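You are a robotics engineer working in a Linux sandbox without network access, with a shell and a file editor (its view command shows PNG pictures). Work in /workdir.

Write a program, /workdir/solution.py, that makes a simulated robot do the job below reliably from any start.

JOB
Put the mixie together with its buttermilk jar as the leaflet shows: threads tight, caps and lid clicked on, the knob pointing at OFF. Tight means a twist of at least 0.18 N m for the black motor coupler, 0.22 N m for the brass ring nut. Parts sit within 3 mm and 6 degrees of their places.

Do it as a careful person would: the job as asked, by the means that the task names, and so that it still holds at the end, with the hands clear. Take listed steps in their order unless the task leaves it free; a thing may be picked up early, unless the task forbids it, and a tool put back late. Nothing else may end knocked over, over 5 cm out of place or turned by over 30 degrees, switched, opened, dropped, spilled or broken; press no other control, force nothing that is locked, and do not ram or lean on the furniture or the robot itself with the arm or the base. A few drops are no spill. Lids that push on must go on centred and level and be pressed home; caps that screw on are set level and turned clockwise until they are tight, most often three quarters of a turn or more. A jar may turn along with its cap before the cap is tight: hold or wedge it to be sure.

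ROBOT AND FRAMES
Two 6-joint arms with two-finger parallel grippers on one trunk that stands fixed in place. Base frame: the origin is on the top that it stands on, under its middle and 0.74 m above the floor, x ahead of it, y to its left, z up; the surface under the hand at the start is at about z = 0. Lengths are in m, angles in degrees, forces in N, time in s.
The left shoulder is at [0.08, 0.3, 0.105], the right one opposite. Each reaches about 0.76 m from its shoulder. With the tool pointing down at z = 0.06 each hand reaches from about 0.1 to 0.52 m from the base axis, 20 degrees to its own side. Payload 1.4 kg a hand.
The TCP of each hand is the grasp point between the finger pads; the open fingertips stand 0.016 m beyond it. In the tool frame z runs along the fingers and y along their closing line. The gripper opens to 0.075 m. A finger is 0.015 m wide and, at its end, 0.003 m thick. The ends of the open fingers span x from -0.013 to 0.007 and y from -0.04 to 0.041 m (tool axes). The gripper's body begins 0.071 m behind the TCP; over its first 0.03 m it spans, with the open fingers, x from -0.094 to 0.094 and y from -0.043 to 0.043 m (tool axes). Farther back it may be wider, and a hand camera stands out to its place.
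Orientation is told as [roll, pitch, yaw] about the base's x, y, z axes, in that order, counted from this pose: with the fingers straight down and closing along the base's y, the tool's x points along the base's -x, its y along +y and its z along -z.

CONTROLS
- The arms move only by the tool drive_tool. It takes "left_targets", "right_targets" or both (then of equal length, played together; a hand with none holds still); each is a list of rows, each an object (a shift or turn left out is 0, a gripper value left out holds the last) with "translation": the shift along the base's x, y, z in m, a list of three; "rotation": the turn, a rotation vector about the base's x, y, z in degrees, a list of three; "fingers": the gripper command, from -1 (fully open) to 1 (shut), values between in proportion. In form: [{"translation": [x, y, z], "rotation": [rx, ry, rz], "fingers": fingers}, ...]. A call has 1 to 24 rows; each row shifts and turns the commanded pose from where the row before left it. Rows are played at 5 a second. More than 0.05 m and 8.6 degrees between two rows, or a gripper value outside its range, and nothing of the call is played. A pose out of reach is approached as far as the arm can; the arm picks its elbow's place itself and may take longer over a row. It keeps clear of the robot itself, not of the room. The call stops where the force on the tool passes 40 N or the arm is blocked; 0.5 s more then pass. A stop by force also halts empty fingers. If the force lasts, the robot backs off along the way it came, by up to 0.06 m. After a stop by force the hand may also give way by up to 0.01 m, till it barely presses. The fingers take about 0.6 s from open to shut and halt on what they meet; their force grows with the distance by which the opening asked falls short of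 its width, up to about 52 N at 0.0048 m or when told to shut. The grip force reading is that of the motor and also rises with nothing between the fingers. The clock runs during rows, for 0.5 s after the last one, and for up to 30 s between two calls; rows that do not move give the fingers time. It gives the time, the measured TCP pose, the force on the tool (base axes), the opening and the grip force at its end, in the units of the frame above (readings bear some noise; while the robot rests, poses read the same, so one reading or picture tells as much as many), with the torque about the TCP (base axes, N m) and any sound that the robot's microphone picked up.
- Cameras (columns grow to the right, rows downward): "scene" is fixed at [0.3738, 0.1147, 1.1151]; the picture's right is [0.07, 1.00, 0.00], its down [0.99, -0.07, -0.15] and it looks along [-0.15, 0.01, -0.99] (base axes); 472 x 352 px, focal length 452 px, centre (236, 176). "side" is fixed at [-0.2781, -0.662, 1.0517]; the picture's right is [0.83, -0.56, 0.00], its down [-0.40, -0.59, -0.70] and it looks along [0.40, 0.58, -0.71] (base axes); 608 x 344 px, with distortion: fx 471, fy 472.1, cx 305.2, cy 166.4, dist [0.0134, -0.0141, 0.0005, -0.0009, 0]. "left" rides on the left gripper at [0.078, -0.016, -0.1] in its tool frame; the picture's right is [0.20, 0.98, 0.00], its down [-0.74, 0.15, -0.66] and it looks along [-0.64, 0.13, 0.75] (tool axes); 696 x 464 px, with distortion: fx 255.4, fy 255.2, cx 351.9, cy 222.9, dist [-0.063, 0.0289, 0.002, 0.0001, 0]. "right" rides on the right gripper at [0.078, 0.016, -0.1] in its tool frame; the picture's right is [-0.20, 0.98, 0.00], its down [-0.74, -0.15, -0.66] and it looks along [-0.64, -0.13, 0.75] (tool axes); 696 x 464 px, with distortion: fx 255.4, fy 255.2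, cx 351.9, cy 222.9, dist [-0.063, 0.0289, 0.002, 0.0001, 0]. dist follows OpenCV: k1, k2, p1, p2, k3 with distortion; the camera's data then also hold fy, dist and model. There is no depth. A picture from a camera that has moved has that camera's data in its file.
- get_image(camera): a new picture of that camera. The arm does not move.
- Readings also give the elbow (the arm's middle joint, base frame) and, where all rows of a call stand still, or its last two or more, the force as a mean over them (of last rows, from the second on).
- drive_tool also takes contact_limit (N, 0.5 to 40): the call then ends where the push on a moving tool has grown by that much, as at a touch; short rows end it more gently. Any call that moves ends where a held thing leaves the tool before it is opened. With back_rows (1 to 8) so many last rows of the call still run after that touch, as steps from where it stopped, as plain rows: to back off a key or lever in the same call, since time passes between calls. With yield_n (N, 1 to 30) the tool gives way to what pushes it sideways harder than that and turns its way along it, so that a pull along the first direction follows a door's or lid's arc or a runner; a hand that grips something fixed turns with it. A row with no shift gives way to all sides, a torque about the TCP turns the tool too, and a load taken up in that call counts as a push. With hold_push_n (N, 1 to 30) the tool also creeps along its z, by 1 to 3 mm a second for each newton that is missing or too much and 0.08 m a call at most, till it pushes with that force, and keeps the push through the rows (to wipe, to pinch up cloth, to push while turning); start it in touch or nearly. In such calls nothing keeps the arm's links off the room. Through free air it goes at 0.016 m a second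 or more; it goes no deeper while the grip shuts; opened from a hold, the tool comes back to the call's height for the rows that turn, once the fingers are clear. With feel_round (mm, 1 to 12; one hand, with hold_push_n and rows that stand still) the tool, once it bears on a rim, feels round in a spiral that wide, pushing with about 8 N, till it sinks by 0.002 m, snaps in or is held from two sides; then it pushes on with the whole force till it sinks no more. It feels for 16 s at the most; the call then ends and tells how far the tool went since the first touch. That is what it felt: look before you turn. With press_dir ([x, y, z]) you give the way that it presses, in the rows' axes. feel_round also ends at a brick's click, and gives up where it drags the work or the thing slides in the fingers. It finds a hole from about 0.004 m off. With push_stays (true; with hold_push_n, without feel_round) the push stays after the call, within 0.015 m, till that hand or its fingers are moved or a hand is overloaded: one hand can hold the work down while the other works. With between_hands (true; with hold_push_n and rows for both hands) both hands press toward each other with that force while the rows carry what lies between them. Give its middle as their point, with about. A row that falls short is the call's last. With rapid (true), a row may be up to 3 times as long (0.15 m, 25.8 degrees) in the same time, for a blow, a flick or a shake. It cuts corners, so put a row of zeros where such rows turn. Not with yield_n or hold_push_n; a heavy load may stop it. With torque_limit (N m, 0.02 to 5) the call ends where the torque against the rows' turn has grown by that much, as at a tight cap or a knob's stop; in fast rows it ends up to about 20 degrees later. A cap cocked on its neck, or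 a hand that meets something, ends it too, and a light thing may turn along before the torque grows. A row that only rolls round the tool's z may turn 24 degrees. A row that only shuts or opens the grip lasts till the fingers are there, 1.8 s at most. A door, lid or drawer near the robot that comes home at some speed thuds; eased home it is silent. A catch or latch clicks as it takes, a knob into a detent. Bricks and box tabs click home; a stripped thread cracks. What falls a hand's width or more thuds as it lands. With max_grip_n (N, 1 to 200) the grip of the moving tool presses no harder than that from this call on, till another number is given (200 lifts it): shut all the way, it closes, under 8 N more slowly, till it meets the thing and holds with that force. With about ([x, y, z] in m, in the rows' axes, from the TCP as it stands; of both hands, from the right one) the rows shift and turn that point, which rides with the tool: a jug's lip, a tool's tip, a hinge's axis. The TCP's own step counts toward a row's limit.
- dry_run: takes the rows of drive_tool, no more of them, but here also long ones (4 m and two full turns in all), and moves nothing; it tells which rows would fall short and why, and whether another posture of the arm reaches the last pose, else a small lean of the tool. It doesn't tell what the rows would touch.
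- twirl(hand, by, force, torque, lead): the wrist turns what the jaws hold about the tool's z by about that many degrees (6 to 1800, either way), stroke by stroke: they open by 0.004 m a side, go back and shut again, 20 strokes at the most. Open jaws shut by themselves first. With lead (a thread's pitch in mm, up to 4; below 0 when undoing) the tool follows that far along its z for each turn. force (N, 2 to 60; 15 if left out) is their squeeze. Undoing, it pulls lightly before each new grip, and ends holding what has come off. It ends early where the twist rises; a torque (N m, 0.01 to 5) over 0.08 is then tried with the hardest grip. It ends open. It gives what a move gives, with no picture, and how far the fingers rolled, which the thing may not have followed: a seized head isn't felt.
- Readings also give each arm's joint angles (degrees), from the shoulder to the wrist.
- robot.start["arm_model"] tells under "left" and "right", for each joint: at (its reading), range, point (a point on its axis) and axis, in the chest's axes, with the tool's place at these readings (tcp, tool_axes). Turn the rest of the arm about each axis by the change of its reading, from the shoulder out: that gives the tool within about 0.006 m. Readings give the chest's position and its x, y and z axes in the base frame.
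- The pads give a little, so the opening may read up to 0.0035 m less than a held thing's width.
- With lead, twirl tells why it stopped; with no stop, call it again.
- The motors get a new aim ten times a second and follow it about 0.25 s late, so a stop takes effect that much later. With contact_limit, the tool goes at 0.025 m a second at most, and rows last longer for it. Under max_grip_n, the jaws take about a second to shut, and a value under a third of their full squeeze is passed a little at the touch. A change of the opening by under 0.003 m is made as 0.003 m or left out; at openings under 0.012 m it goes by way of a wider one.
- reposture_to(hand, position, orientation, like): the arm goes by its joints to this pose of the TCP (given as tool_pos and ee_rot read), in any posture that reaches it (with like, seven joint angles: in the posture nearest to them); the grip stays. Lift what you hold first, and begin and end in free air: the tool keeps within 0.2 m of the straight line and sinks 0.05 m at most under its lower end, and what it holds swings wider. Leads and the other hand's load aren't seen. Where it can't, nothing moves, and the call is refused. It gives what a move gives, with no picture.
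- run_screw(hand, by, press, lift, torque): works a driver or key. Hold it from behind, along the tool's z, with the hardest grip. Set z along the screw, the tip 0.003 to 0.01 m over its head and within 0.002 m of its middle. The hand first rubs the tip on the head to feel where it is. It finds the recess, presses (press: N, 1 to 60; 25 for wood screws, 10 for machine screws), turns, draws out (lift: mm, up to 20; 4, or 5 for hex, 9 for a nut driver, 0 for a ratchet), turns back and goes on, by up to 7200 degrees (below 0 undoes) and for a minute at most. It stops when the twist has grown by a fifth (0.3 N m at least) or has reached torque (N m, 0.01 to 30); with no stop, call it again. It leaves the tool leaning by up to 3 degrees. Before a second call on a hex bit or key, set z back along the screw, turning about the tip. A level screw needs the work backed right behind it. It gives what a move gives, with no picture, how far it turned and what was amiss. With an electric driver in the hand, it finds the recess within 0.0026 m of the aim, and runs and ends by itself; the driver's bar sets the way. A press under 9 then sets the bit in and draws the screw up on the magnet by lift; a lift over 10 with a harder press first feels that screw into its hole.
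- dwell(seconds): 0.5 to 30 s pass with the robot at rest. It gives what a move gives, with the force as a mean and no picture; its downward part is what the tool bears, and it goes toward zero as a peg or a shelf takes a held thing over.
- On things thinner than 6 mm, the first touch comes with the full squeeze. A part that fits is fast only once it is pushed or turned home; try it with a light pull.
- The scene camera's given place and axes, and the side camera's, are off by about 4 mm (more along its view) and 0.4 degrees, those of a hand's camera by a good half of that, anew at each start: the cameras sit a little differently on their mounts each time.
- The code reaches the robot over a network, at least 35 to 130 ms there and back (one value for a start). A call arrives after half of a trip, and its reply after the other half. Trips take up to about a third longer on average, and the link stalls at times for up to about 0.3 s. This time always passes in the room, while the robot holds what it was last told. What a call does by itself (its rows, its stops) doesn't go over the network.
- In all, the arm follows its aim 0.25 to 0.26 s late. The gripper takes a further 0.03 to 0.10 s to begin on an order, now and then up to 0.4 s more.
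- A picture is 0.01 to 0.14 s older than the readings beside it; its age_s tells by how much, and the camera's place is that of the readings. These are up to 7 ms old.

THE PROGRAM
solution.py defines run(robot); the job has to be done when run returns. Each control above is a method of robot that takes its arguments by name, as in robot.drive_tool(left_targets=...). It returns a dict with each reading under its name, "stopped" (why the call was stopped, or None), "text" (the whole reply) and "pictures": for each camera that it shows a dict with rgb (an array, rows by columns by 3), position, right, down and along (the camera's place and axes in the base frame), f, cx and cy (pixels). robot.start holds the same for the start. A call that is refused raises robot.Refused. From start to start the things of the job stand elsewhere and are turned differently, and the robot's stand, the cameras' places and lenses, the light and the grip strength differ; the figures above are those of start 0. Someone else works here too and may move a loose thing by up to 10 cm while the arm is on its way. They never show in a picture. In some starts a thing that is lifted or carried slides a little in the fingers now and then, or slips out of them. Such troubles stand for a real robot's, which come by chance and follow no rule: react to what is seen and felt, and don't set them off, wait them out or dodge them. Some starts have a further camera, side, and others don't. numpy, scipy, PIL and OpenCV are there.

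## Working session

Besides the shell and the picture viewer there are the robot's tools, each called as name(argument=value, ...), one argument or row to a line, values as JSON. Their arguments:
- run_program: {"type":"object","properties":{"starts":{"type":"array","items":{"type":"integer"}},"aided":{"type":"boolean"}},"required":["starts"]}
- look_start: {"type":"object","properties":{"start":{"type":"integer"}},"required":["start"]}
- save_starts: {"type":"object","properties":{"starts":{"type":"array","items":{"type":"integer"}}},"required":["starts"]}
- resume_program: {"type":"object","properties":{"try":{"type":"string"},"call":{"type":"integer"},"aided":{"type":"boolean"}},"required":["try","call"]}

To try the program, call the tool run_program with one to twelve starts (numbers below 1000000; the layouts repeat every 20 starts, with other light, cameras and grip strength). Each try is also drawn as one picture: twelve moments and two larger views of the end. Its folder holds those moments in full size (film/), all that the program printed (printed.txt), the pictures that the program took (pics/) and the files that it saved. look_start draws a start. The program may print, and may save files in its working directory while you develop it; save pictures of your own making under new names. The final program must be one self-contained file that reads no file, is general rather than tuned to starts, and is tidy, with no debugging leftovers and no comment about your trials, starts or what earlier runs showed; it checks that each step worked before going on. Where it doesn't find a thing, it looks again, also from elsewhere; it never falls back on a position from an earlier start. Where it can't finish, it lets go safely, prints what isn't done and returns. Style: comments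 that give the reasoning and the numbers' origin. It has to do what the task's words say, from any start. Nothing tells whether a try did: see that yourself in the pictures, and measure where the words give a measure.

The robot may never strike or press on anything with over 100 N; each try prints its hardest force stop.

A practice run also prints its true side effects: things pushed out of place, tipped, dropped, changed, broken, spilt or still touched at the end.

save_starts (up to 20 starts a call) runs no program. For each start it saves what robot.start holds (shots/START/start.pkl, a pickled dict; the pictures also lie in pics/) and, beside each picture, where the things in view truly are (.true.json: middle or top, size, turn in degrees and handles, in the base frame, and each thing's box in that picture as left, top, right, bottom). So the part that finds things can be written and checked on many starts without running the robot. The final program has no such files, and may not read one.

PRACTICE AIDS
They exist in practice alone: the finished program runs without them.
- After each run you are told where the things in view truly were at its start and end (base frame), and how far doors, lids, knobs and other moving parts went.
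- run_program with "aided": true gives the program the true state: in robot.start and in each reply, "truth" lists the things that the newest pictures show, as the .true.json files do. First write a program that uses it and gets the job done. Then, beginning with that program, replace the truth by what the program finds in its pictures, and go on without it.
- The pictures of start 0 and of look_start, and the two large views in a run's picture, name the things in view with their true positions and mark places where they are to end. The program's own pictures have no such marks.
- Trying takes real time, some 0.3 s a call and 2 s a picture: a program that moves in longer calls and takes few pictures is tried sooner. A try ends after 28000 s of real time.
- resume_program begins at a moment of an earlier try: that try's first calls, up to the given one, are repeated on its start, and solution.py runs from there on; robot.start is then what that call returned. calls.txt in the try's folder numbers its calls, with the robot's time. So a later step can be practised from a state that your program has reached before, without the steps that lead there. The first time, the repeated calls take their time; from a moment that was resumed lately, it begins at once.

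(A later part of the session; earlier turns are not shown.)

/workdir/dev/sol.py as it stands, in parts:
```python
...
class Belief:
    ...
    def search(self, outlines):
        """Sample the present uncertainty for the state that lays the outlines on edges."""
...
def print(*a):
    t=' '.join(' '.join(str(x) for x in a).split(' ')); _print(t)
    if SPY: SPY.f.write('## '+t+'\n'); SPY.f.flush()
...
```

run_program(
  starts=[120,121,124,125,126,127,128,133,135,136,138,139],
  aided=true,
)

```text
start 120: the program ran to its end; ended at 1402 s after 803 calls; force stops 0; side effects: none; picture: runs/029_start120/film.png
truly, at the start (base frame, m): mixie motor middle [0.332, 0.091, 0.059], turned -88.0 degrees; grey drip shield middle [0.242, -0.065, 0.008], turned -90.0 degrees; jar spindle middle [0.242, -0.225, 0.042], turned -90.0 degrees; black jar foot middle [0.242, 0.464, 0.037], turned -90.0 degrees; red seal middle [0.224, 0.29, 0.015], turned -90.0 degrees; steel mixie jar middle [0.41, 0.432, 0.038], turned -90.0 degrees; orange spacer middle [0.314, 0.289, 0.016], turned -90.0 degrees; wavy whipper middle [0.332, -0.16, 0.01], turned -90.0 degrees; black motor coupler middle [0.242, -0.145, 0.014], turned -90.0 degrees; brass ring nut middle [0.332, -0.07, 0.01], turned -90.0 degrees; blue spindle cap middle [0.332, -0.25, 0.013], turned -90.0 degrees; white jar lid middle [0.442, -0.11, 0.018], turned -90.0 degrees; red lid stopper middle [0.447, -0.26, 0.015], turned -90.0 degrees; speed knob middle [0.409, 0.289, 0.013], turned -90.0 degrees; teal tray middle [0.334, 0.389, 0.011], turned -90.0 degrees; dark green tray middle [0.357, -0.17, 0.007], turned -90.0 degrees
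truly, at the end (base frame, m): mixie motor middle [0.332, 0.091, 0.059], turned -88.0 degrees; grey drip shield middle [0.361, 0.092, 0.104], turned -59.0 degrees; black jar foot middle [0.361, 0.09, 0.133], turned 152.0 degrees; red seal middle [0.362, 0.092, 0.145], turned -151.0 degrees; steel mixie jar middle [0.363, 0.071, 0.182], turned -85.0 degrees; orange spacer middle [0.362, 0.092, 0.169], turned -121.0 degrees; wavy whipper middle [0.362, 0.092, 0.179], turned -57.0 degrees; black motor coupler middle [0.362, 0.092, 0.117], turned -41.0 degrees; brass ring nut middle [0.362, 0.092, 0.157], turned -79.0 degrees; blue spindle cap middle [0.362, 0.092, 0.194], turned -60.0 degrees; white jar lid middle [0.361, 0.092, 0.224], turned -93.0 degrees; red lid stopper middle [0.361, 0.092, 0.24], turned -15.0 degrees; speed knob middle [0.249, 0.088, 0.051], turned -87.0 degrees; dishcloth middle [0.156, -0.497, 0.019], its own corners [[0.114, -0.474, 0.001], [0.111, -0.553, 0.007], [0.253, -0.544, 0.002], [0.3, -0.422, 0.001]], 27% lying open; teal tray middle [0.334, 0.389, 0.011], turned -90.0 degrees; dark green tray middle [0.357, -0.17, 0.007], turned -90.0 degrees
DONE
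real 2273 cpu 213

start 121: the program ran to its end; ended at 1569 s after 876 calls; force stops 0; side effects: none; picture: runs/029_start121/film.png
truly, at the start (base frame, m): mixie motor middle [0.301, 0.121, 0.059], turned -87.0 degrees; grey drip shield middle [0.226, -0.063, 0.008], turned -91.0 degrees; jar spindle middle [0.224, -0.223, 0.042], turned -91.0 degrees; black jar foot middle [0.257, 0.502, 0.037], turned -95.0 degrees; red seal middle [0.224, 0.33, 0.015], turned -95.0 degrees; steel mixie jar middle [0.421, 0.455, 0.038], turned -95.0 degrees; orange spacer middle [0.313, 0.321, 0.016], turned -95.0 degrees; wavy whipper middle [0.315, -0.159, 0.01], turned -91.0 degrees; black motor coupler middle [0.225, -0.143, 0.014], turned -91.0 degrees; brass ring nut middle [0.316, -0.069, 0.01], turned -91.0 degrees; blue spindle cap middle [0.314, -0.249, 0.013], turned -91.0 degrees; white jar lid middle [0.426, -0.111, 0.018], turned -91.0 degrees; red lid stopper middle [0.428, -0.261, 0.015], turned -91.0 degrees; speed knob middle [0.408, 0.312, 0.013], turned -95.0 degrees; teal tray middle [0.342, 0.419, 0.011], turned -95.0 degrees; dark green tray middle [0.34, -0.17, 0.007], turned -91.0 degrees
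truly, at the end (base frame, m): mixie motor middle [0.301, 0.121, 0.059], turned -87.0 degrees; grey drip shield middle [0.331, 0.122, 0.104], turned -58.0 degrees; black jar foot middle [0.33, 0.12, 0.133], turned 153.0 degrees; red seal middle [0.33, 0.123, 0.145], turned -171.0 degrees; steel mixie jar middle [0.333, 0.1, 0.182], turned -86.0 degrees; wavy whipper middle [0.331, 0.122, 0.179], turned -59.0 degrees; black motor coupler middle [0.331, 0.123, 0.117], turned -51.0 degrees; brass ring nut middle [0.331, 0.122, 0.157], turned -77.0 degrees; blue spindle cap middle [0.331, 0.123, 0.194], turned -60.0 degrees; white jar lid middle [0.331, 0.121, 0.224], turned -77.0 degrees; red lid stopper middle [0.331, 0.121, 0.24], turned -80.0 degrees; speed knob middle [0.218, 0.116, 0.051], turned -85.0 degrees; dishcloth middle [0.156, -0.497, 0.019], its own corners [[0.114, -0.474, 0.001], [0.111, -0.553, 0.007], [0.253, -0.544, 0.002], [0.3, -0.422, 0.001]], 27% lying open; teal tray middle [0.342, 0.419, 0.011], turned -95.0 degrees; dark green tray middle [0.34, -0.17, 0.007], turned -91.0 degrees
jar: the jar is not home
whipper: the whipper slipped out of the fingers
stopper: the stopper was moved
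DONE
real 2512 cpu 221

start 124: the program ran to its end; ended at 1467 s after 840 calls; force stops 0; side effects: none; picture: runs/029_start124/film.png
truly, at the start (base frame, m): mixie motor middle [0.282, 0.096, 0.059], turned -93.0 degrees; grey drip shield middle [0.242, -0.065, 0.008], turned -90.0 degrees; jar spindle middle [0.242, -0.225, 0.042], turned -90.0 degrees; black jar foot middle [0.218, 0.475, 0.037], turned -82.0 degrees; red seal middle [0.224, 0.299, 0.015], turned -82.0 degrees; steel mixie jar middle [0.388, 0.467, 0.038], turned -82.0 degrees; orange spacer middle [0.313, 0.311, 0.016], turned -82.0 degrees; wavy whipper middle [0.332, -0.16, 0.01], turned -90.0 degrees; black motor coupler middle [0.242, -0.145, 0.014], turned -90.0 degrees; brass ring nut middle [0.332, -0.07, 0.01], turned -90.0 degrees; blue spindle cap middle [0.332, -0.25, 0.013], turned -90.0 degrees; white jar lid middle [0.442, -0.11, 0.018], turned -90.0 degrees; red lid stopper middle [0.447, -0.26, 0.015], turned -90.0 degrees; speed knob middle [0.407, 0.324, 0.013], turned -82.0 degrees; dark green tray middle [0.357, -0.17, 0.007], turned -90.0 degrees; teal tray middle [0.32, 0.413, 0.011], turned -82.0 degrees
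truly, at the end (base frame, m): mixie motor middle [0.282, 0.096, 0.059], turned -93.0 degrees; grey drip shield middle [0.313, 0.095, 0.104], turned -63.0 degrees; jar spindle middle [0.312, 0.094, 0.157], turned -63.0 degrees; black jar foot middle [0.311, 0.092, 0.133], turned 146.0 degrees; red seal middle [0.312, 0.095, 0.145], turned -150.0 degrees; steel mixie jar middle [0.311, 0.073, 0.182], turned -92.0 degrees; orange spacer middle [0.313, 0.094, 0.169], turned -124.0 degrees; wavy whipper middle [0.313, 0.094, 0.179], turned -65.0 degrees; black motor coupler middle [0.313, 0.095, 0.117], turned -105.0 degrees; brass ring nut middle [0.312, 0.095, 0.157], turned -97.0 degrees; blue spindle cap middle [0.312, 0.094, 0.194], turned -62.0 degrees; white jar lid middle [0.311, 0.094, 0.224], turned -96.0 degrees; red lid stopper middle [0.311, 0.094, 0.24], turned -40.0 degrees; speed knob middle [0.2, 0.101, 0.051], turned -93.0 degrees; dishcloth middle [0.156, -0.497, 0.019], its own corners [[0.114, -0.474, 0.001], [0.111, -0.553, 0.007], [0.253, -0.544, 0.002], [0.3, -0.422, 0.001]], 27% lying open; teal tray middle [0.319, 0.413, 0.011], turned -82.0 degrees
DONE
real 2354 cpu 194

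start 125: the program ran to its end; ended at 1530 s after 925 calls; force stops 2, the hardest at 151 N; side effects: none; picture: runs/029_start125/film.png
truly, at the start (base frame, m): mixie motor middle [0.27, 0.007, 0.059], turned -95.0 degrees; grey drip shield middle [0.236, -0.159, 0.008], turned -92.0 degrees; jar spindle middle [0.231, -0.319, 0.042], turned -92.0 degrees; black jar foot middle [0.24, 0.357, 0.037], turned -92.0 degrees; red seal middle [0.217, 0.183, 0.015], turned -92.0 degrees; steel mixie jar middle [0.406, 0.321, 0.038], turned -92.0 degrees; orange spacer middle [0.307, 0.18, 0.016], turned -92.0 degrees; wavy whipper middle [0.323, -0.257, 0.01], turned -92.0 degrees; black motor coupler middle [0.234, -0.239, 0.014], turned -92.0 degrees; brass ring nut middle [0.326, -0.167, 0.01], turned -92.0 degrees; blue spindle cap middle [0.32, -0.347, 0.013], turned -92.0 degrees; white jar lid middle [0.435, -0.21, 0.018], turned -92.0 degrees; red lid stopper middle [0.435, -0.36, 0.015], turned -92.0 degrees; speed knob middle [0.402, 0.178, 0.013], turned -92.0 degrees; dark green tray middle [0.348, -0.268, 0.007], turned -92.0 degrees; teal tray middle [0.33, 0.28, 0.011], turned -92.0 degrees
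truly, at the end (base frame, m): mixie motor middle [0.27, 0.007, 0.059], turned -95.0 degrees; grey drip shield middle [0.299, 0.004, 0.104], turned -50.0 degrees; jar spindle middle [0.3, 0.004, 0.157], turned -5.0 degrees; black jar foot middle [0.298, 0.002, 0.133], turned 145.0 degrees; red seal middle [0.299, 0.004, 0.145], turned -123.0 degrees; steel mixie jar middle [0.297, -0.017, 0.182], turned -95.0 degrees; orange spacer middle [0.299, 0.004, 0.169], turned -123.0 degrees; wavy whipper middle [0.299, 0.004, 0.179], turned -51.0 degrees; blue spindle cap middle [0.3, 0.004, 0.194], turned -27.0 degrees; white jar lid middle [0.298, 0.004, 0.224], turned -53.0 degrees; red lid stopper middle [0.298, 0.004, 0.24], turned -27.0 degrees; speed knob middle [0.187, 0.013, 0.051], turned -95.0 degrees; dishcloth middle [0.156, -0.597, 0.019], its own corners [[0.114, -0.574, 0.001], [0.111, -0.653, 0.007], [0.253, -0.644, 0.002], [0.3, -0.522, 0.001]], 27% lying open; teal tray middle [0.33, 0.28, 0.011], turned -92.0 degrees; dark green tray middle [0.348, -0.268, 0.007], turned -92.0 degrees
seal: the left arm was stopped: stopped in row 5 (left hand): the force on the tool passed its limit at 151 N (the readings are from after the stop); the commanded pose is now the measured one
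seal: the left arm was stopped: stopped in row 5 (left hand): the force on the tool passed its limit at 98 N (the readings are from after the stop); the commanded pose is now the measured one
DONE
real 2487 cpu 213

start 126: the program ran to its end; ended at 1561 s after 856 calls; force stops 0; side effects: none; picture: runs/029_start126/film.png
truly, at the start (base frame, m): mixie motor middle [0.322, 0.113, 0.059], turned -90.0 degrees; grey drip shield middle [0.236, -0.061, 0.008], turned -90.0 degrees; jar spindle middle [0.237, -0.221, 0.042], turned -90.0 degrees; black jar foot middle [0.23, 0.46, 0.037], turned -91.0 degrees; red seal middle [0.21, 0.285, 0.015], turned -91.0 degrees; steel mixie jar middle [0.397, 0.426, 0.038], turned -91.0 degrees; orange spacer middle [0.3, 0.283, 0.016], turned -91.0 degrees; wavy whipper middle [0.326, -0.156, 0.01], turned -90.0 degrees; black motor coupler middle [0.236, -0.141, 0.014], turned -90.0 degrees; brass ring nut middle [0.326, -0.066, 0.01], turned -90.0 degrees; blue spindle cap middle [0.327, -0.246, 0.013], turned -90.0 degrees; white jar lid middle [0.436, -0.105, 0.018], turned -90.0 degrees; red lid stopper middle [0.442, -0.255, 0.015], turned -90.0 degrees; speed knob middle [0.395, 0.282, 0.013], turned -91.0 degrees; teal tray middle [0.321, 0.383, 0.011], turned -91.0 degrees; dark green tray middle [0.351, -0.166, 0.007], turned -90.0 degrees
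truly, at the end (base frame, m): mixie motor middle [0.322, 0.113, 0.059], turned -90.0 degrees; grey drip shield middle [0.352, 0.112, 0.104], turned -58.0 degrees; black jar foot middle [0.351, 0.11, 0.133], turned 150.0 degrees; red seal middle [0.352, 0.113, 0.145], turned -150.0 degrees; steel mixie jar middle [0.352, 0.09, 0.182], turned -89.0 degrees; orange spacer middle [0.353, 0.112, 0.169], turned -120.0 degrees; wavy whipper middle [0.353, 0.112, 0.179], turned -56.0 degrees; black motor coupler middle [0.352, 0.113, 0.117], turned -52.0 degrees; brass ring nut middle [0.353, 0.112, 0.157], turned -76.0 degrees; blue spindle cap middle [0.353, 0.112, 0.194], turned -59.0 degrees; white jar lid middle [0.352, 0.111, 0.224], turned -89.0 degrees; red lid stopper middle [0.352, 0.111, 0.24], turned -10.0 degrees; speed knob middle [0.239, 0.114, 0.051], turned -90.0 degrees; dishcloth middle [0.156, -0.497, 0.019], its own corners [[0.114, -0.474, 0.001], [0.111, -0.553, 0.007], [0.253, -0.544, 0.002], [0.3, -0.422, 0.001]], 27% lying open; teal tray middle [0.321, 0.383, 0.011], turned -91.0 degrees; dark green tray middle [0.351, -0.166, 0.007], turned -90.0 degrees
DONE
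real 2487 cpu 212

start 127: the program ran to its end; ended at 1589 s after 903 calls; force stops 0; side effects: none; picture: runs/029_start127/film.png
truly, at the start (base frame, m): mixie motor middle [0.3, 0.111, 0.059], turned -100.0 degrees; grey drip shield middle [0.229, -0.061, 0.008], turned -90.0 degrees; jar spindle middle [0.228, -0.221, 0.042], turned -90.0 degrees; black jar foot middle [0.24, 0.521, 0.037], turned -101.0 degrees; red seal middle [0.19, 0.352, 0.015], turned -101.0 degrees; steel mixie jar middle [0.398, 0.459, 0.038], turned -101.0 degrees; orange spacer middle [0.278, 0.335, 0.016], turned -101.0 degrees; wavy whipper middle [0.319, -0.156, 0.01], turned -90.0 degrees; black motor coupler middle [0.229, -0.141, 0.014], turned -90.0 degrees; brass ring nut middle [0.319, -0.066, 0.01], turned -90.0 degrees; blue spindle cap middle [0.318, -0.246, 0.013], turned -90.0 degrees; white jar lid middle [0.429, -0.107, 0.018], turned -90.0 degrees; red lid stopper middle [0.433, -0.257, 0.015], turned -90.0 degrees; speed knob middle [0.372, 0.317, 0.013], turned -101.0 degrees; dark green tray middle [0.344, -0.167, 0.007], turned -90.0 degrees; teal tray middle [0.317, 0.43, 0.011], turned -101.0 degrees
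truly, at the end (base frame, m): mixie motor middle [0.3, 0.111, 0.059], turned -100.0 degrees; grey drip shield middle [0.329, 0.106, 0.104], turned -60.0 degrees; jar spindle middle [0.329, 0.106, 0.157], turned -50.0 degrees; black jar foot middle [0.327, 0.103, 0.133], turned 140.0 degrees; red seal middle [0.328, 0.106, 0.145], turned 168.0 degrees; steel mixie jar middle [0.325, 0.084, 0.182], turned -99.0 degrees; orange spacer middle [0.329, 0.106, 0.169], turned -147.0 degrees; wavy whipper middle [0.329, 0.106, 0.179], turned -59.0 degrees; black motor coupler middle [0.329, 0.106, 0.117], turned -38.0 degrees; brass ring nut middle [0.329, 0.105, 0.157], turned -82.0 degrees; blue spindle cap middle [0.329, 0.106, 0.194], turned -61.0 degrees; white jar lid middle [0.329, 0.105, 0.224], turned -78.0 degrees; red lid stopper middle [0.329, 0.105, 0.24], turned -13.0 degrees; speed knob middle [0.218, 0.126, 0.051], turned -100.0 degrees; dishcloth middle [0.156, -0.497, 0.019], its own corners [[0.114, -0.474, 0.001], [0.111, -0.553, 0.007], [0.253, -0.544, 0.002], [0.3, -0.422, 0.001]], 27% lying open; teal tray middle [0.317, 0.43, 0.011], turned -101.0 degrees
foot: the foot slipped out of the fingers
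DONE
real 2507 cpu 219

start 128: the program ran to its end; ended at 1530 s after 963 calls; force stops 0; side effects: none; picture: runs/029_start128/film.png
truly, at the start (base frame, m): mixie motor middle [0.287, 0.0, 0.059], turned -89.0 degrees; grey drip shield middle [0.226, -0.17, 0.008], turned -87.0 degrees; jar spindle middle [0.235, -0.329, 0.042], turned -87.0 degrees; black jar foot middle [0.212, 0.348, 0.037], turned -81.0 degrees; red seal middle [0.221, 0.172, 0.015], turned -81.0 degrees; steel mixie jar middle [0.383, 0.342, 0.038], turned -81.0 degrees; orange spacer middle [0.31, 0.185, 0.016], turned -81.0 degrees; wavy whipper middle [0.321, -0.26, 0.01], turned -87.0 degrees; black motor coupler middle [0.23, -0.25, 0.014], turned -87.0 degrees; brass ring nut middle [0.316, -0.17, 0.01], turned -87.0 degrees; blue spindle cap middle [0.326, -0.35, 0.013], turned -87.0 degrees; white jar lid middle [0.428, -0.204, 0.018], turned -87.0 degrees; red lid stopper middle [0.441, -0.353, 0.015], turned -87.0 degrees; speed knob middle [0.404, 0.2, 0.013], turned -81.0 degrees; dark green tray middle [0.346, -0.268, 0.007], turned -87.0 degrees; teal tray middle [0.315, 0.287, 0.011], turned -81.0 degrees
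truly, at the end (base frame, m): mixie motor middle [0.287, 0.0, 0.059], turned -89.0 degrees; grey drip shield middle [0.316, 0.0, 0.104], turned -75.0 degrees; jar spindle middle [0.317, 0.0, 0.157], turned 1.0 degrees; black jar foot middle [0.32, 0.0, 0.133], turned -89.0 degrees; red seal middle [0.317, 0.0, 0.146], turned -94.0 degrees; steel mixie jar middle [0.319, -0.02, 0.182], turned -87.0 degrees; orange spacer middle [0.317, 0.0, 0.169], turned -110.0 degrees; wavy whipper middle [0.317, 0.0, 0.179], turned -48.0 degrees; black motor coupler middle [0.317, 0.0, 0.117], turned -51.0 degrees; blue spindle cap middle [0.317, 0.0, 0.194], turned -27.0 degrees; white jar lid middle [0.318, 0.001, 0.224], turned -53.0 degrees; red lid stopper middle [0.318, 0.001, 0.24], turned -31.0 degrees; speed knob middle [0.204, -0.002, 0.051], turned -90.0 degrees; dishcloth middle [0.156, -0.597, 0.019], its own corners [[0.114, -0.574, 0.001], [0.111, -0.653, 0.007], [0.253, -0.644, 0.002], [0.3, -0.522, 0.001]], 27% lying open; teal tray middle [0.315, 0.287, 0.011], turned -81.0 degrees; dark green tray middle [0.347, -0.268, 0.007], turned -87.0 degrees
spacer: a pose is out of the left arm's reach
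DONE
real 2594 cpu 206

start 133: the program ran to its end; ended at 1572 s after 889 calls; force stops 0; side effects: none; picture: runs/029_start133/film.png
truly, at the start (base frame, m): mixie motor middle [0.327, 0.094, 0.059], turned -87.0 degrees; grey drip shield middle [0.236, -0.07, 0.008], turned -97.0 degrees; jar spindle middle [0.215, -0.229, 0.042], turned -97.0 degrees; black jar foot middle [0.237, 0.482, 0.037], turned -86.0 degrees; red seal middle [0.233, 0.307, 0.015], turned -86.0 degrees; steel mixie jar middle [0.406, 0.464, 0.038], turned -86.0 degrees; orange spacer middle [0.323, 0.314, 0.016], turned -86.0 degrees; wavy whipper middle [0.313, -0.176, 0.01], turned -97.0 degrees; black motor coupler middle [0.226, -0.149, 0.014], turned -97.0 degrees; brass ring nut middle [0.325, -0.087, 0.01], turned -97.0 degrees; blue spindle cap middle [0.301, -0.265, 0.013], turned -97.0 degrees; white jar lid middle [0.428, -0.141, 0.018], turned -97.0 degrees; red lid stopper middle [0.414, -0.29, 0.015], turned -97.0 degrees; speed knob middle [0.417, 0.321, 0.013], turned -86.0 degrees; dark green tray middle [0.336, -0.189, 0.007], turned -97.0 degrees; teal tray middle [0.335, 0.415, 0.011], turned -86.0 degrees
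truly, at the end (base frame, m): mixie motor middle [0.327, 0.094, 0.059], turned -87.0 degrees; grey drip shield middle [0.357, 0.096, 0.104], turned -67.0 degrees; jar spindle middle [0.357, 0.095, 0.157], turned -58.0 degrees; black jar foot middle [0.355, 0.093, 0.133], turned 152.0 degrees; red seal middle [0.357, 0.094, 0.145], turned -151.0 degrees; steel mixie jar middle [0.358, 0.073, 0.182], turned -87.0 degrees; orange spacer middle [0.357, 0.095, 0.169], turned -122.0 degrees; wavy whipper middle [0.357, 0.095, 0.179], turned -70.0 degrees; black motor coupler middle [0.357, 0.096, 0.117], turned -77.0 degrees; brass ring nut middle [0.357, 0.095, 0.157], turned -115.0 degrees; blue spindle cap middle [0.357, 0.095, 0.194], turned -54.0 degrees; white jar lid middle [0.356, 0.094, 0.224], turned -99.0 degrees; red lid stopper middle [0.356, 0.094, 0.241], turned -21.0 degrees; speed knob middle [0.244, 0.091, 0.051], turned -87.0 degrees; dishcloth middle [0.156, -0.497, 0.019], its own corners [[0.114, -0.474, 0.001], [0.111, -0.553, 0.007], [0.253, -0.544, 0.002], [0.3, -0.422, 0.001]], 27% lying open; teal tray middle [0.335, 0.414, 0.011], turned -86.0 degrees
DONE
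real 2536 cpu 218

start 135: the program ran to its end; ended at 1458 s after 837 calls; force stops 0; side effects: none; picture: runs/029_start135/film.png
truly, at the start (base frame, m): mixie motor middle [0.296, 0.122, 0.059], turned -86.0 degrees; grey drip shield middle [0.235, -0.058, 0.008], turned -89.0 degrees; jar spindle middle [0.239, -0.218, 0.042], turned -89.0 degrees; black jar foot middle [0.253, 0.478, 0.037], turned -89.0 degrees; red seal middle [0.238, 0.302, 0.015], turned -89.0 degrees; steel mixie jar middle [0.421, 0.449, 0.038], turned -89.0 degrees; orange spacer middle [0.328, 0.304, 0.016], turned -89.0 degrees; wavy whipper middle [0.327, -0.151, 0.01], turned -89.0 degrees; black motor coupler middle [0.237, -0.138, 0.014], turned -89.0 degrees; brass ring nut middle [0.325, -0.061, 0.01], turned -89.0 degrees; blue spindle cap middle [0.329, -0.241, 0.013], turned -89.0 degrees; white jar lid middle [0.436, -0.098, 0.018], turned -89.0 degrees; red lid stopper middle [0.444, -0.248, 0.015], turned -89.0 degrees; speed knob middle [0.423, 0.305, 0.013], turned -89.0 degrees; teal tray middle [0.347, 0.404, 0.011], turned -89.0 degrees; dark green tray middle [0.352, -0.16, 0.007], turned -89.0 degrees
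truly, at the end (base frame, m): mixie motor middle [0.296, 0.122, 0.059], turned -86.0 degrees; grey drip shield middle [0.326, 0.124, 0.104], turned -56.0 degrees; jar spindle middle [0.326, 0.124, 0.157], turned -52.0 degrees; black jar foot middle [0.325, 0.121, 0.133], turned 154.0 degrees; red seal middle [0.327, 0.123, 0.145], turned -138.0 degrees; steel mixie jar middle [0.328, 0.101, 0.182], turned -85.0 degrees; orange spacer middle [0.327, 0.123, 0.169], turned -122.0 degrees; wavy whipper middle [0.327, 0.123, 0.179], turned -52.0 degrees; black motor coupler middle [0.326, 0.124, 0.117], turned -37.0 degrees; brass ring nut middle [0.326, 0.123, 0.157], turned -76.0 degrees; blue spindle cap middle [0.326, 0.124, 0.194], turned -56.0 degrees; white jar lid middle [0.326, 0.122, 0.224], turned -75.0 degrees; red lid stopper middle [0.326, 0.122, 0.24], turned -20.0 degrees; speed knob middle [0.214, 0.115, 0.051], turned -85.0 degrees; dishcloth middle [0.156, -0.497, 0.019], its own corners [[0.114, -0.474, 0.001], [0.111, -0.553, 0.007], [0.253, -0.544, 0.002], [0.3, -0.422, 0.001]], 27% lying open; teal tray middle [0.347, 0.404, 0.011], turned -89.0 degrees
DONE
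real 2487 cpu 208

start 136: the program ran to its end; ended at 1586 s after 921 calls; force stops 0; side effects: none; picture: runs/029_start136/film.png
truly, at the start (base frame, m): mixie motor middle [0.313, 0.103, 0.059], turned -83.0 degrees; grey drip shield middle [0.227, -0.067, 0.008], turned -91.0 degrees; jar spindle middle [0.223, -0.227, 0.042], turned -91.0 degrees; black jar foot middle [0.217, 0.48, 0.037], turned -82.0 degrees; red seal middle [0.224, 0.304, 0.015], turned -82.0 degrees; steel mixie jar middle [0.387, 0.473, 0.038], turned -82.0 degrees; orange spacer middle [0.313, 0.317, 0.016], turned -82.0 degrees; wavy whipper middle [0.315, -0.164, 0.01], turned -91.0 degrees; black motor coupler middle [0.225, -0.147, 0.014], turned -91.0 degrees; brass ring nut middle [0.317, -0.074, 0.01], turned -91.0 degrees; blue spindle cap middle [0.313, -0.254, 0.013], turned -91.0 degrees; white jar lid middle [0.426, -0.117, 0.018], turned -91.0 degrees; red lid stopper middle [0.427, -0.267, 0.015], turned -91.0 degrees; speed knob middle [0.407, 0.33, 0.013], turned -82.0 degrees; dark green tray middle [0.34, -0.174, 0.007], turned -91.0 degrees; teal tray middle [0.319, 0.419, 0.011], turned -82.0 degrees
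truly, at the end (base frame, m): mixie motor middle [0.313, 0.103, 0.059], turned -83.0 degrees; grey drip shield middle [0.342, 0.107, 0.104], turned -58.0 degrees; jar spindle middle [0.342, 0.107, 0.157], turned -54.0 degrees; black jar foot middle [0.341, 0.104, 0.133], turned 157.0 degrees; red seal middle [0.342, 0.106, 0.145], turned -147.0 degrees; steel mixie jar middle [0.347, 0.085, 0.182], turned -80.0 degrees; orange spacer middle [0.343, 0.106, 0.169], turned -118.0 degrees; wavy whipper middle [0.343, 0.106, 0.179], turned -54.0 degrees; black motor coupler middle [0.343, 0.107, 0.117], turned -43.0 degrees; brass ring nut middle [0.342, 0.106, 0.157], turned -78.0 degrees; blue spindle cap middle [0.342, 0.107, 0.194], turned -60.0 degrees; white jar lid middle [0.343, 0.105, 0.224], turned -77.0 degrees; red lid stopper middle [0.343, 0.105, 0.24], turned -11.0 degrees; speed knob middle [0.23, 0.093, 0.051], turned -82.0 degrees; dishcloth middle [0.156, -0.497, 0.019], its own corners [[0.114, -0.474, 0.001], [0.111, -0.553, 0.007], [0.253, -0.544, 0.002], [0.3, -0.422, 0.001]], 27% lying open; teal tray middle [0.319, 0.419, 0.011], turned -82.0 degrees
DONE
real 2544 cpu 211

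start 138: the program ran to its end; ended at 1439 s after 823 calls; force stops 0; side effects: none; picture: runs/029_start138/film.png
truly, at the start (base frame, m): mixie motor middle [0.291, 0.092, 0.059], turned -88.0 degrees; grey drip shield middle [0.242, -0.065, 0.008], turned -90.0 degrees; jar spindle middle [0.242, -0.225, 0.042], turned -90.0 degrees; black jar foot middle [0.254, 0.496, 0.037], turned -95.0 degrees; red seal middle [0.22, 0.323, 0.015], turned -95.0 degrees; steel mixie jar middle [0.418, 0.449, 0.038], turned -95.0 degrees; orange spacer middle [0.309, 0.314, 0.016], turned -95.0 degrees; wavy whipper middle [0.332, -0.16, 0.01], turned -90.0 degrees; black motor coupler middle [0.242, -0.145, 0.014], turned -90.0 degrees; brass ring nut middle [0.332, -0.07, 0.01], turned -90.0 degrees; blue spindle cap middle [0.332, -0.25, 0.013], turned -90.0 degrees; white jar lid middle [0.442, -0.11, 0.018], turned -90.0 degrees; red lid stopper middle [0.447, -0.26, 0.015], turned -90.0 degrees; speed knob middle [0.404, 0.305, 0.013], turned -95.0 degrees; teal tray middle [0.339, 0.412, 0.011], turned -95.0 degrees; dark green tray middle [0.357, -0.17, 0.007], turned -90.0 degrees
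truly, at the end (base frame, m): mixie motor middle [0.291, 0.092, 0.059], turned -88.0 degrees; grey drip shield middle [0.322, 0.094, 0.104], turned -62.0 degrees; black jar foot middle [0.32, 0.091, 0.133], turned 152.0 degrees; red seal middle [0.321, 0.093, 0.145], turned -175.0 degrees; steel mixie jar middle [0.321, 0.072, 0.182], turned -86.0 degrees; orange spacer middle [0.322, 0.093, 0.169], turned -141.0 degrees; black motor coupler middle [0.322, 0.094, 0.117], turned -57.0 degrees; brass ring nut middle [0.321, 0.093, 0.157], turned -97.0 degrees; blue spindle cap middle [0.321, 0.093, 0.194], turned -63.0 degrees; white jar lid middle [0.32, 0.093, 0.224], turned -97.0 degrees; red lid stopper middle [0.32, 0.093, 0.24], turned -39.0 degrees; speed knob middle [0.209, 0.089, 0.051], turned -86.0 degrees; dishcloth middle [0.156, -0.497, 0.019], its own corners [[0.114, -0.474, 0.001], [0.111, -0.553, 0.007], [0.253, -0.544, 0.002], [0.3, -0.422, 0.001]], 27% lying open; teal tray middle [0.339, 0.412, 0.011], turned -95.0 degrees; dark green tray middle [0.357, -0.17, 0.007], turned -90.0 degrees
DONE
real 2345 cpu 192

start 139: the program ran to its end; ended at 1432 s after 803 calls; force stops 0; side effects: none; picture: runs/029_start139/film.png
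truly, at the start (base frame, m): mixie motor middle [0.333, 0.108, 0.059], turned -80.0 degrees; grey drip shield middle [0.242, -0.065, 0.008], turned -90.0 degrees; jar spindle middle [0.242, -0.225, 0.042], turned -90.0 degrees; black jar foot middle [0.243, 0.494, 0.037], turned -94.0 degrees; red seal middle [0.212, 0.321, 0.015], turned -94.0 degrees; steel mixie jar middle [0.407, 0.451, 0.038], turned -94.0 degrees; orange spacer middle [0.302, 0.314, 0.016], turned -94.0 degrees; wavy whipper middle [0.332, -0.16, 0.01], turned -90.0 degrees; black motor coupler middle [0.242, -0.145, 0.014], turned -90.0 degrees; brass ring nut middle [0.332, -0.07, 0.01], turned -90.0 degrees; blue spindle cap middle [0.332, -0.25, 0.013], turned -90.0 degrees; white jar lid middle [0.442, -0.11, 0.018], turned -90.0 degrees; red lid stopper middle [0.447, -0.26, 0.015], turned -90.0 degrees; speed knob middle [0.397, 0.307, 0.013], turned -94.0 degrees; teal tray middle [0.329, 0.412, 0.011], turned -94.0 degrees; dark green tray middle [0.357, -0.17, 0.007], turned -90.0 degrees
truly, at the end (base frame, m): mixie motor middle [0.333, 0.108, 0.059], turned -80.0 degrees; grey drip shield middle [0.362, 0.114, 0.104], turned -56.0 degrees; jar spindle middle [0.362, 0.114, 0.157], turned -50.0 degrees; black jar foot middle [0.362, 0.111, 0.133], turned 159.0 degrees; red seal middle [0.362, 0.114, 0.145], turned -166.0 degrees; steel mixie jar middle [0.365, 0.092, 0.182], turned -81.0 degrees; orange spacer middle [0.363, 0.113, 0.169], turned -130.0 degrees; wavy whipper middle [0.363, 0.113, 0.179], turned -56.0 degrees; black motor coupler middle [0.363, 0.113, 0.117], turned -36.0 degrees; brass ring nut middle [0.363, 0.113, 0.157], turned -76.0 degrees; blue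 spindle cap middle [0.362, 0.114, 0.194], turned -58.0 degrees; white jar lid middle [0.362, 0.113, 0.224], turned -75.0 degrees; red lid stopper middle [0.362, 0.113, 0.24], turned -8.0 degrees; speed knob middle [0.251, 0.095, 0.051], turned -80.0 degrees; dishcloth middle [0.156, -0.497, 0.019], its own corners [[0.114, -0.474, 0.001], [0.111, -0.553, 0.007], [0.253, -0.544, 0.002], [0.3, -0.422, 0.001]], 27% lying open; teal tray middle [0.329, 0.412, 0.011], turned -94.0 degrees
jar: the jar is not where it was
DONE
real 2335 cpu 216
```

```bash
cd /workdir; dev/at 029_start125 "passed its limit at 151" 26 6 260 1
```

```text
look 375 seal:0.80 foot:0.81 moto:0.65 spin:0.80 fing:0.91 | seal [285.7 3.8 144.5] tilt[-0 0.4] yaw -26.7 rel [-0.6 -0.4 144.5] TRUE [299 4 144] top 149 tilt 0 yaw -30.0
376 l n4 [0.9 -2.2 -49.8] [6.5 4.9 -0.2] -> [296.3 -6.8 186.9] [-1.0 -13.3 -52.0] F[-1.5 0.1 -0.2] T[-0.01 -0.01 0.02] g36.7/0.1
look 377 seal:0.77 knob:0.93 foot:0.82 nut:0.80 moto:0.73 spin:0.54 fing:0.86 | seal [285.7 3.7 144.5] tilt[-0 0.4] yaw -26.7 rel [-0.6 -0.5 144.5] TRUE [299 4 144] top 149 tilt 0 yaw -30.0
378 l n6 [0 -0.6 -8.2] [-0.1 -0.2 -0.1] -> [294.6 -8.2 174.1] [-1.0 -12.5 -52.2] F[0.9 -1.0 1.2] T[0.02 0.01 0.0] g36.7/0.1
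settle [-0.4 -1 1] [-0.2 -0.3 0.2]
379 l n6 [-0.5 -0.8 0.9] [-0.2 -0.2 0.2] -> [293.5 -8.7 176.5] [-0.8 -12.9 -51.9] F[1.5 -2.7 0.7] T[0.01 0.0 -0.02] g36.7/0.0
settle [0.3 -0.7 -1.3] [-0 0.1 -0.2]
380 l n6 [0.2 -0.7 -1.6] [0 0.1 -0.2] -> [294.3 -9.8 176.9] [-0.8 -13.1 -52.1] F[1.5 -1.3 1.0] T[0.04 0.0 -0.03] g36.7/0.0
settle [-0.4 0.2 -1.8] [0.1 0.2 -0]
381 l n6 [-0.4 0.1 -1.6] [0.1 0.2 -0] -> [293.5 -10.6 174.7] [-0.8 -12.9 -52.2] F[0.1 -0.8 0.0] T[-0.02 -0.02 -0.02] g36.7/0.1
settle [0.3 1.1 0] [0.1 0.1 0.1]
382 l n6 [1.1 1.7 0.5] [-0 0.1 0.2] -> [293.5 -8.2 173] [-0.8 -12.4 -52.0] F[1.3 -2.1 1.5] T[0.01 0.01 0.05] g36.7/0.0
settle [0.9 -0.9 1.8] [-0.4 -0.2 -0]
press [-0.9 0.9 1.2] 4 [1.3 -2.1 1.5]
383 l n5 [0 1.1 -10.7] [1.2 0.9 0] -> [293.2 -8.4 171.7] [-0.9 -12.5 -52.1] F[-0.6 -0.2 2.1] T[0.04 0.05 0.0] g36.7/0.1
press [-1 0.8 -0.4] 8 [-0.6 -0.2 2.1]
384 l n5 [-1.2 1.9 -9.6] [1.5 1.1 -0] -> [293.2 -7.9 170.6] [-1.0 -12.4 -51.9] F[-1.7 0.4 4.8] T[0.07 0.0 0.0] g36.7/0.1
press [-1.3 1.2 -1.4] 11 [-1.7 0.4 4.8]
385 l n5 [-1.4 2.1 -10.2] [1.5 1.1 -0] -> [293.1 -8 169.6] [-1.1 -12.7 -52.0] F[0.3 -1.2 10.7] T[0.17 0.12 0.0] g36.7/0.1
press [-1.5 1 -2.5] 15 [0.3 -1.2 10.7]
386 l n5 [-1.4 2.1 -10.3] [1.5 1.1 -0] -> [293.4 -8.1 168.7] [-1.1 -12.7 -52.0] F[-0.3 -1.8 14.1] T[0.18 0.13 0.05] g36.7/0.1
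press [-1.2 0.8 -3.4] 19 [-0.3 -1.8 14.1]
387 l n5 [-1.7 2.6 -9.7] [1.5 1.1 -0] -> [292.9 -8.7 167.6] [-1.1 -12.5 -52.1] F[-0.3 0.8 17.0] T[0.09 0.19 0.0] g36.7/0.1
press [-1.5 0.6 -4.1] 23 [-0.3 0.8 17]
388 l n5 [-2 2.9 -9.5] [1.6 1.1 -0] -> [295.7 -3 169.7] [-0.4 -12.0 -52.9] F[0.5 0.5 -2.0] T[0.12 0.07 -0.03] g36.6/0.1 stops so far: 1 the hardest at 151 N | stopped in row 5 (left hand): the force on the tool passed its limit at 151 N (the readings are from 
## seal: the left arm was stopped: stopped in row 5 (left hand): the force on the tool passed its limit at 151 N (the readings are from after the stop); the commanded pose is now the measured one
389 l n5 [-0 0 0] [-0 0 0] -> [297.4 -5 170.6] [-0.5 -12.8 -52.8] F[3.8 -2.8 5.6] T[0.11 0.06 -0.01] g36.7/0.1 stops so far: 1 the hardest at 151 N
390 l n10 [0.4 0.7 62.2] [-7 -5.3 0.2] -> [296.4 -2.7 223.1] [-0.6 -19.6 -52.5] F[-0.2 -0.3 -1.2] T[-0.01 -0.04 0.02] g36.7/0.1 stops so far: 1 the hardest at 151 N
391 r n5 [1.2 1.1 -1] [0.3 -0.4 0] -> [260.3 -523.6 215.6] [1.8 -23.2 -53.4] F[1.1 -0.3 0.7] T[0.01 0.01 0.03] g74.5/0.0 stops so far: 1 the hardest at 151 N
CHECKPOINT seal 391 t 652.0 real 924
grip seal left -53 10
```

```bash
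cd /workdir; dev/at 029_start125 "passed its limit at 98" 10 3 230 1; echo; grep -n "press \[" runs/029_start125/calls.log | sed -n 14,24p; for r in 120 121 124 126 127 128 133; do echo $r; grep "press \[" runs/029_start$r/calls.log | head -9 | tail -4 | cut -c9-; done; ls runs/029_start125 | head -30 | tr '\n' ' '; sed -n 386,389p runs/029_start125/calls.txt | cut -c1-300
```

```text
look 416 seal:0.74 knob:0.94 foot:0.80 nut:0.81 moto:0.77 spin:0.52 fing:0.86 | seal [286.1 3.6 143.3] tilt[0.4 0.4] yaw -26.0 rel [0 -0.4 143.4] TRUE [299 4 143] top 148 tilt 0 yaw -32.0
417 l n6 [0.2 -0.4 -8.1] [-0.1 -0.2 -0] -> [292.8 -9.9 171.1] [-1.5 -12.1 -51.8] F[2.0 -3.4 2.2] T[0.02 0.04 0.05] g37.4/0.1 stops so far: 1 the hardest at 151 N
settle [1.7 0.2 2.9] [-0.4 -0.6 -0.2]
418 l n6 [1.9 0.5 2.9] [-0.4 -0.6 -0.1] -> [294.1 -9.1 173.5] [-1.3 -12.6 -51.8] F[-0.6 -0.5 -0.3] T[-0.03 0.03 -0.01] g37.4/0.0 stops so far: 1 the hardest at 151 N
settle [0.8 -0.1 0.6] [-0.1 -0.2 -0.1]
press [-0.8 0.1 2.4] 4 [-0.6 -0.5 -0.3]
419 l n6 [-1 1.7 -12.5] [1.6 1.1 -0] -> [294.3 -8.6 170.1] [-1.4 -12.5 -52.0] F[-0.8 0.4 2.5] T[0.0 -0.03 0.0] g37.4/0.0 stops so far: 1 the hardest at 151 N
press [-0.7 0.6 -0.9] 8 [-0.8 0.4 2.5]
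420 l n5 [-1.3 1.9 -10.2] [1.6 1.1 -0] -> [293.9 -8.6 169.5] [-1.3 -12.7 -52.0] F[-1.6 1.7 5.8] T[0.01 -0.02 0.0] g37.4/0.0 stops so far: 1 the hardest at 151 N
press [-1 0.6 -1.6] 11 [-1.6 1.7 5.8]
421 l n5 [-1.3 2 -9.5] [1.5 1.1 -0] -> [297.8 -14.8 172.5] [-1.3 -14.5 -52.6] F[0.7 -0.6 1.2] T[-0.01 -0.05 -0.02] g37.4/0.0 stops so far: 2 the hardest at 151 N | stopped in row 5 (left hand): the force on the tool passed its lim
## seal: the left arm was stopped: stopped in row 5 (left hand): the force on the tool passed its limit at 98 N (the readings are from after the stop); the commanded pose is now the measured one
422 l n5 [-0 0 0] [0 0 -0] -> [297.9 -14.7 172.3] [-1.3 -14.4 -52.6] F[0.2 -0.2 1.7] T[-0.01 -0.08 -0.01] g37.4/0.1 stops so far: 2 the hardest at 151 N
423 l n9 [-0.5 2.9 51.1] [-4.7 -3.6 0.2] -> [295.5 -9.5 217.5] [-1.2 -18.9 -52.6] F[1.2 -1.5 1.5] T[0.03 0.0 0.03] g37.4/0.0 stops so far: 2 the hardest at 151 N

911:#  press [-0.7 0.7 -2.4] 19 [ 1.3 -1.3 15.4]
913:#  press [-1.2 0.9 -3.1] 23 [ 0.1 1.3 16.8]
915:#  press [-1.2 0.6 -3.8] 26 [ 0.7 -0.2 20.6]
917:#  press [-2.2 1.3 -6.2] 30 [ 1.7 -0.5 24.3]
919:#  press [-1.9 1.1 -9.6] 34 [ 0.3 -0.5 27.4]
120
 [-0.7 0.1 -3. ] 23 [-1.3 0.6 17. ]
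 [-0.8 -0.1 -3.4] 26 [-0.4 0.8 20.6]
 [-1.9 0.5 -5.5] 30 [-1.1 0.1 23.8]
 [-1.6 0.6 -8.6] 34 [ 1.7 -1.8 29.5]
121
 [-1.3 0.3 -2.7] 23 [ 0.6 -0.7 17.3]
 [-1.8 0.2 -3.6] 26 [ 1.1 -1. 22.5]
 [-2.8 0.7 -5. ] 30 [ 0.8 -0.6 26. ]
 [-2.9 0.1 -8.7] 34 [-0.4 0.2 28.2]
124
 [ 0.4 -0.6 -2.3] 23 [-0.8 -0.3 16.3]
 [ 0.3 -0.6 -2.5] 26 [-1.5 -0.5 22.5]
 [-0.3 -0.1 -3.6] 30 [-1.5 0.3 23.4]
 [-0.5 0. -7.2] 34 [-0.6 0.1 27.9]
126
 [ 0.1 1.6 -3.1] 23 [-0.3 1. 18.1]
 [ 0.1 1.6 -3.4] 26 [-1.9 1.2 20.7]
 [-0.8 2.2 -5.6] 30 [-0.1 -0.7 25.1]
 [-0.3 2.6 -8.9] 34 [ 0. -0.5 28.2]
127
 [-2. 0.8 -2.1] 23 [ 1.6 1. 18.6]
 [-2.2 1. -2.5] 26 [-0.3 0.6 21.6]
 [-2.9 1.4 -4. ] 30 [-1.3 1.2 23.1]
 [-3. 1.6 -7.6] 34 [ 0.7 -0.6 27.8]
128
 [-1.4 -0.9 -2.7] 23 [ 0.3 -0.2 18.7]
 [-1.9 -1.4 -3.9] 26 [ 0.3 0.5 22.1]
 [-2.9 -1.6 -5.5] 30 [-1.2 -1.9 23.2]
 [-2.7 -1.4 -8.8] 34 [-0.6 -1.6 28.1]
133
 [ 0.4 0. -1.1] 23 [-1.7 1.1 17.9]
 [ 0.2 -0. -1.4] 26 [-0.4 -0.4 21.4]
 [-0.3 0.8 -4.4] 30 [-1.2 1.1 24.8]
 [-0.6 0.9 -6.6] 34 [ 0.6 -1.1 30.4]
calls.log calls.txt film film.png looks.pkl pics printed.txt solution.py state_101.bin state_199.bin state_237.bin state_24.bin state_242.bin state_246.bin state_291.bin state_307.bin state_311.bin state_354.bin state_367.bin state_391.bin state_402.bin state_406.bin state_424.bin state_436.bin state_440.bin state_466.bin state_497.bin state_50.bin state_503.bin state_507.bin 386 643.2 s drive_tool
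387 644.7 s drive_tool
388 646.2 s drive_tool
389 647.8 s drive_tool
```

```bash
cd /workdir; cat > dev/pr.py <<'E'
import sys,glob,re
for d in sorted(sum((glob.glob(f'runs/{r}_start*') for r in sys.argv[1:]),[])):
    L=open(d+'/calls.log').read().split('\n'); cur=None; pr=[]; seal=[]; last=''; low=''
    for l in L:
        m=re.search(r'CHECKPOINT (\w+)( down| over)?',l)
        if m: cur=m[1]; ph=m[2]
        if cur=='seal' and l.startswith('#  lower'): low=l.split(']')[1]
        if cur=='seal' and ph==' down' and '| seal' in l and l.startswith('#  look'):
            m=re.search(r'tilt\[(.*?)\].*rel \[.*? ([\d.]+) ?\](?: TRUE \[.*? ([\d.]+) ?\] top (\d+) tilt (\d+))?',l); seal.append(f'{m[2]}({m[3]}-{m[4]},t{m[5]})'.replace('.-','-'))
        if l.startswith('#  press'):
            if not pr or pr[-1][0]!=cur: pr.append([cur,0])
            pr[-1][1]=l.split(']')[1].split()[0]
    print(d[5:],'push',low,seal[:1],seal[-1:],[p for p in pr if p[0]!='seal'])
E
python3 dev/pr.py 027 029
```

```text
027_start102 push  24 24 ['144.7(144-149,t0)'] ['144.7(144-149,t0)'] [['stopper', '23']]
027_start103 push  24 24 ['144.1(143-149,t1)'] ['144.1(143-149,t1)'] [['stopper', '15']]
027_start105 push  20 21 ['144.(144-149,t0)'] ['144.(144-149,t0)'] []
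027_start106 push  24 26 ['144.9(145-150,t0)'] ['144.9(145-150,t0)'] []
027_start108 push  16 17 ['143.5(143-148,t0)'] ['143.5(143-148,t0)'] []
027_start109 push  24 24 ['144.1(143-149,t1)'] ['144.1(143-149,t1)'] []
027_start110 push  24 25 ['145.1(144-150,t1)'] ['145.1(144-150,t1)'] []
027_start111 push  8 11 ['143.8(143-149,t0)'] ['143.8(143-149,t0)'] []
027_start112 push  12 13 ['143.7(143-148,t0)'] ['143.7(143-148,t0)'] []
027_start113 push  24 26 ['145.2(144-150,t1)'] ['145.2(144-150,t1)'] [['stopper', '23']]
027_start114 push  16 18 ['143.5(143-148,t0)'] ['143.5(143-148,t0)'] []
027_start117 push  24 25 ['144.9(144-150,t0)'] ['144.9(144-150,t0)'] []
029_start120 push  24 25 ['145.(144-150,t1)'] ['144.9(143-148,t0)'] []
029_start121 push  24 26 ['144.4(143-149,t1)'] ['144.4(143-148,t0)'] []
029_start124 push  24 24 ['145.(144-150,t1)'] ['145.(143-148,t0)'] []
029_start125 push  0 3 ['144.5(144-149,t0)'] ['143.6(143-148,t0)'] []
029_start126 push  16 19 ['144.5(144-149,t0)'] ['144.4(143-149,t1)'] []
029_start127 push  12 10 ['143.6(143-148,t0)'] ['143.5(143-148,t0)'] []
029_start128 push  24 23 ['143.9(143-149,t1)'] ['143.9(143-148,t0)'] []
029_start133 push  24 25 ['144.6(144-149,t1)'] ['144.6(143-148,t0)'] []
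029_start135 push  24 24 ['145.6(145-150,t0)'] ['145.6(143-148,t0)'] []
029_start136 push  24 24 ['143.6(143-148,t0)'] ['143.6(143-148,t0)'] []
029_start138 push  24 25 ['144.2(143-149,t1)'] ['144.1(143-148,t0)'] []
029_start139 push  20 23 ['144.9(144-150,t1)'] ['144.9(143-148,t0)'] []
```

```bash
cd /workdir; cat > /tmp/a.py <<'E'
import sys,glob,re
for d in sorted(sum((glob.glob(f'runs/{r}_start*') for r in sys.argv[1:]),[])):
    L=open(d+'/calls.log').read().split('\n'); cur=None; o=[]
    for l in L:
        m=re.search(r'CHECKPOINT (\w+)( down| over)?',l)
        if m: cur=m[1]; ph=m[2]
        if cur=='seal' and ph==' over':
            if l.startswith('#  lower'): o.append(f"{float(l.split(']')[0].split()[-1]):.0f}/{l.split(']')[1].split()[0]}")
            if 'JUMP' in l: o.append('J')
            if l.startswith('#  look') or l.startswith('#  relook'): o.append('<'+re.search(r'rel \[.*? ([\d.]+) ?\]',l)[1]+'>')
    print(d[14:],' '.join(o[4:]))
E
python3 /tmp/a.py 029
```

```text
120 16/12 11/16 5/16 -1/16 -1/16 -2/20 -4/24 <144.8> <144.9>
121 14/12 10/12 7/12 4/12 0/12 -1/12 -2/16 -3/20 -5/24 <144.7> <144.9>
124 16/12 9/16 1/16 -1/16 -1/20 -3/24 <144.7> <144.8>
125 11/12 7/12 1/12 -2/12 <144.3> <144.5> -2/0 <143.3> <143.5> -1/0 <143.2> <143.3>
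126 15/12 6/16 -2/16 -3/16 <144.> <144.2>
127 11/12 6/12 -2/12 <143.3> <143.4>
128 16/12 12/16 8/16 4/16 -0/16 -2/16 -3/20 -5/24 <143.7> <144.>
133 10/8 6/8 3/8 -0/8 -0/8 -0/12 -1/16 -1/20 -4/24 -4/24 <147.2> <147.2> -2/24 -4/24 -2/24 -2/24 <144.5> <144.5>
135 13/8 6/12 0/12 0/12 -0/16 -1/20 -2/24 <145.3> <145.5> -1/24 -3/24 -1/24 -2/24 -3/24 <145.2> <145.3> -1/24 -2/24 -2/24 -2/24 -1/24 <145.4> <145.4>
136 17/12 12/16 5/16 -2/16 -2/16 -2/20 -4/24 <143.7> <143.8>
138 16/12 12/16 7/16 1/16 -2/16 -2/16 -3/20 -5/24 <143.8> <144.>
139 14/12 11/12 10/12 2/16 -2/16 -2/16 -4/20 <144.7> <144.9>
```

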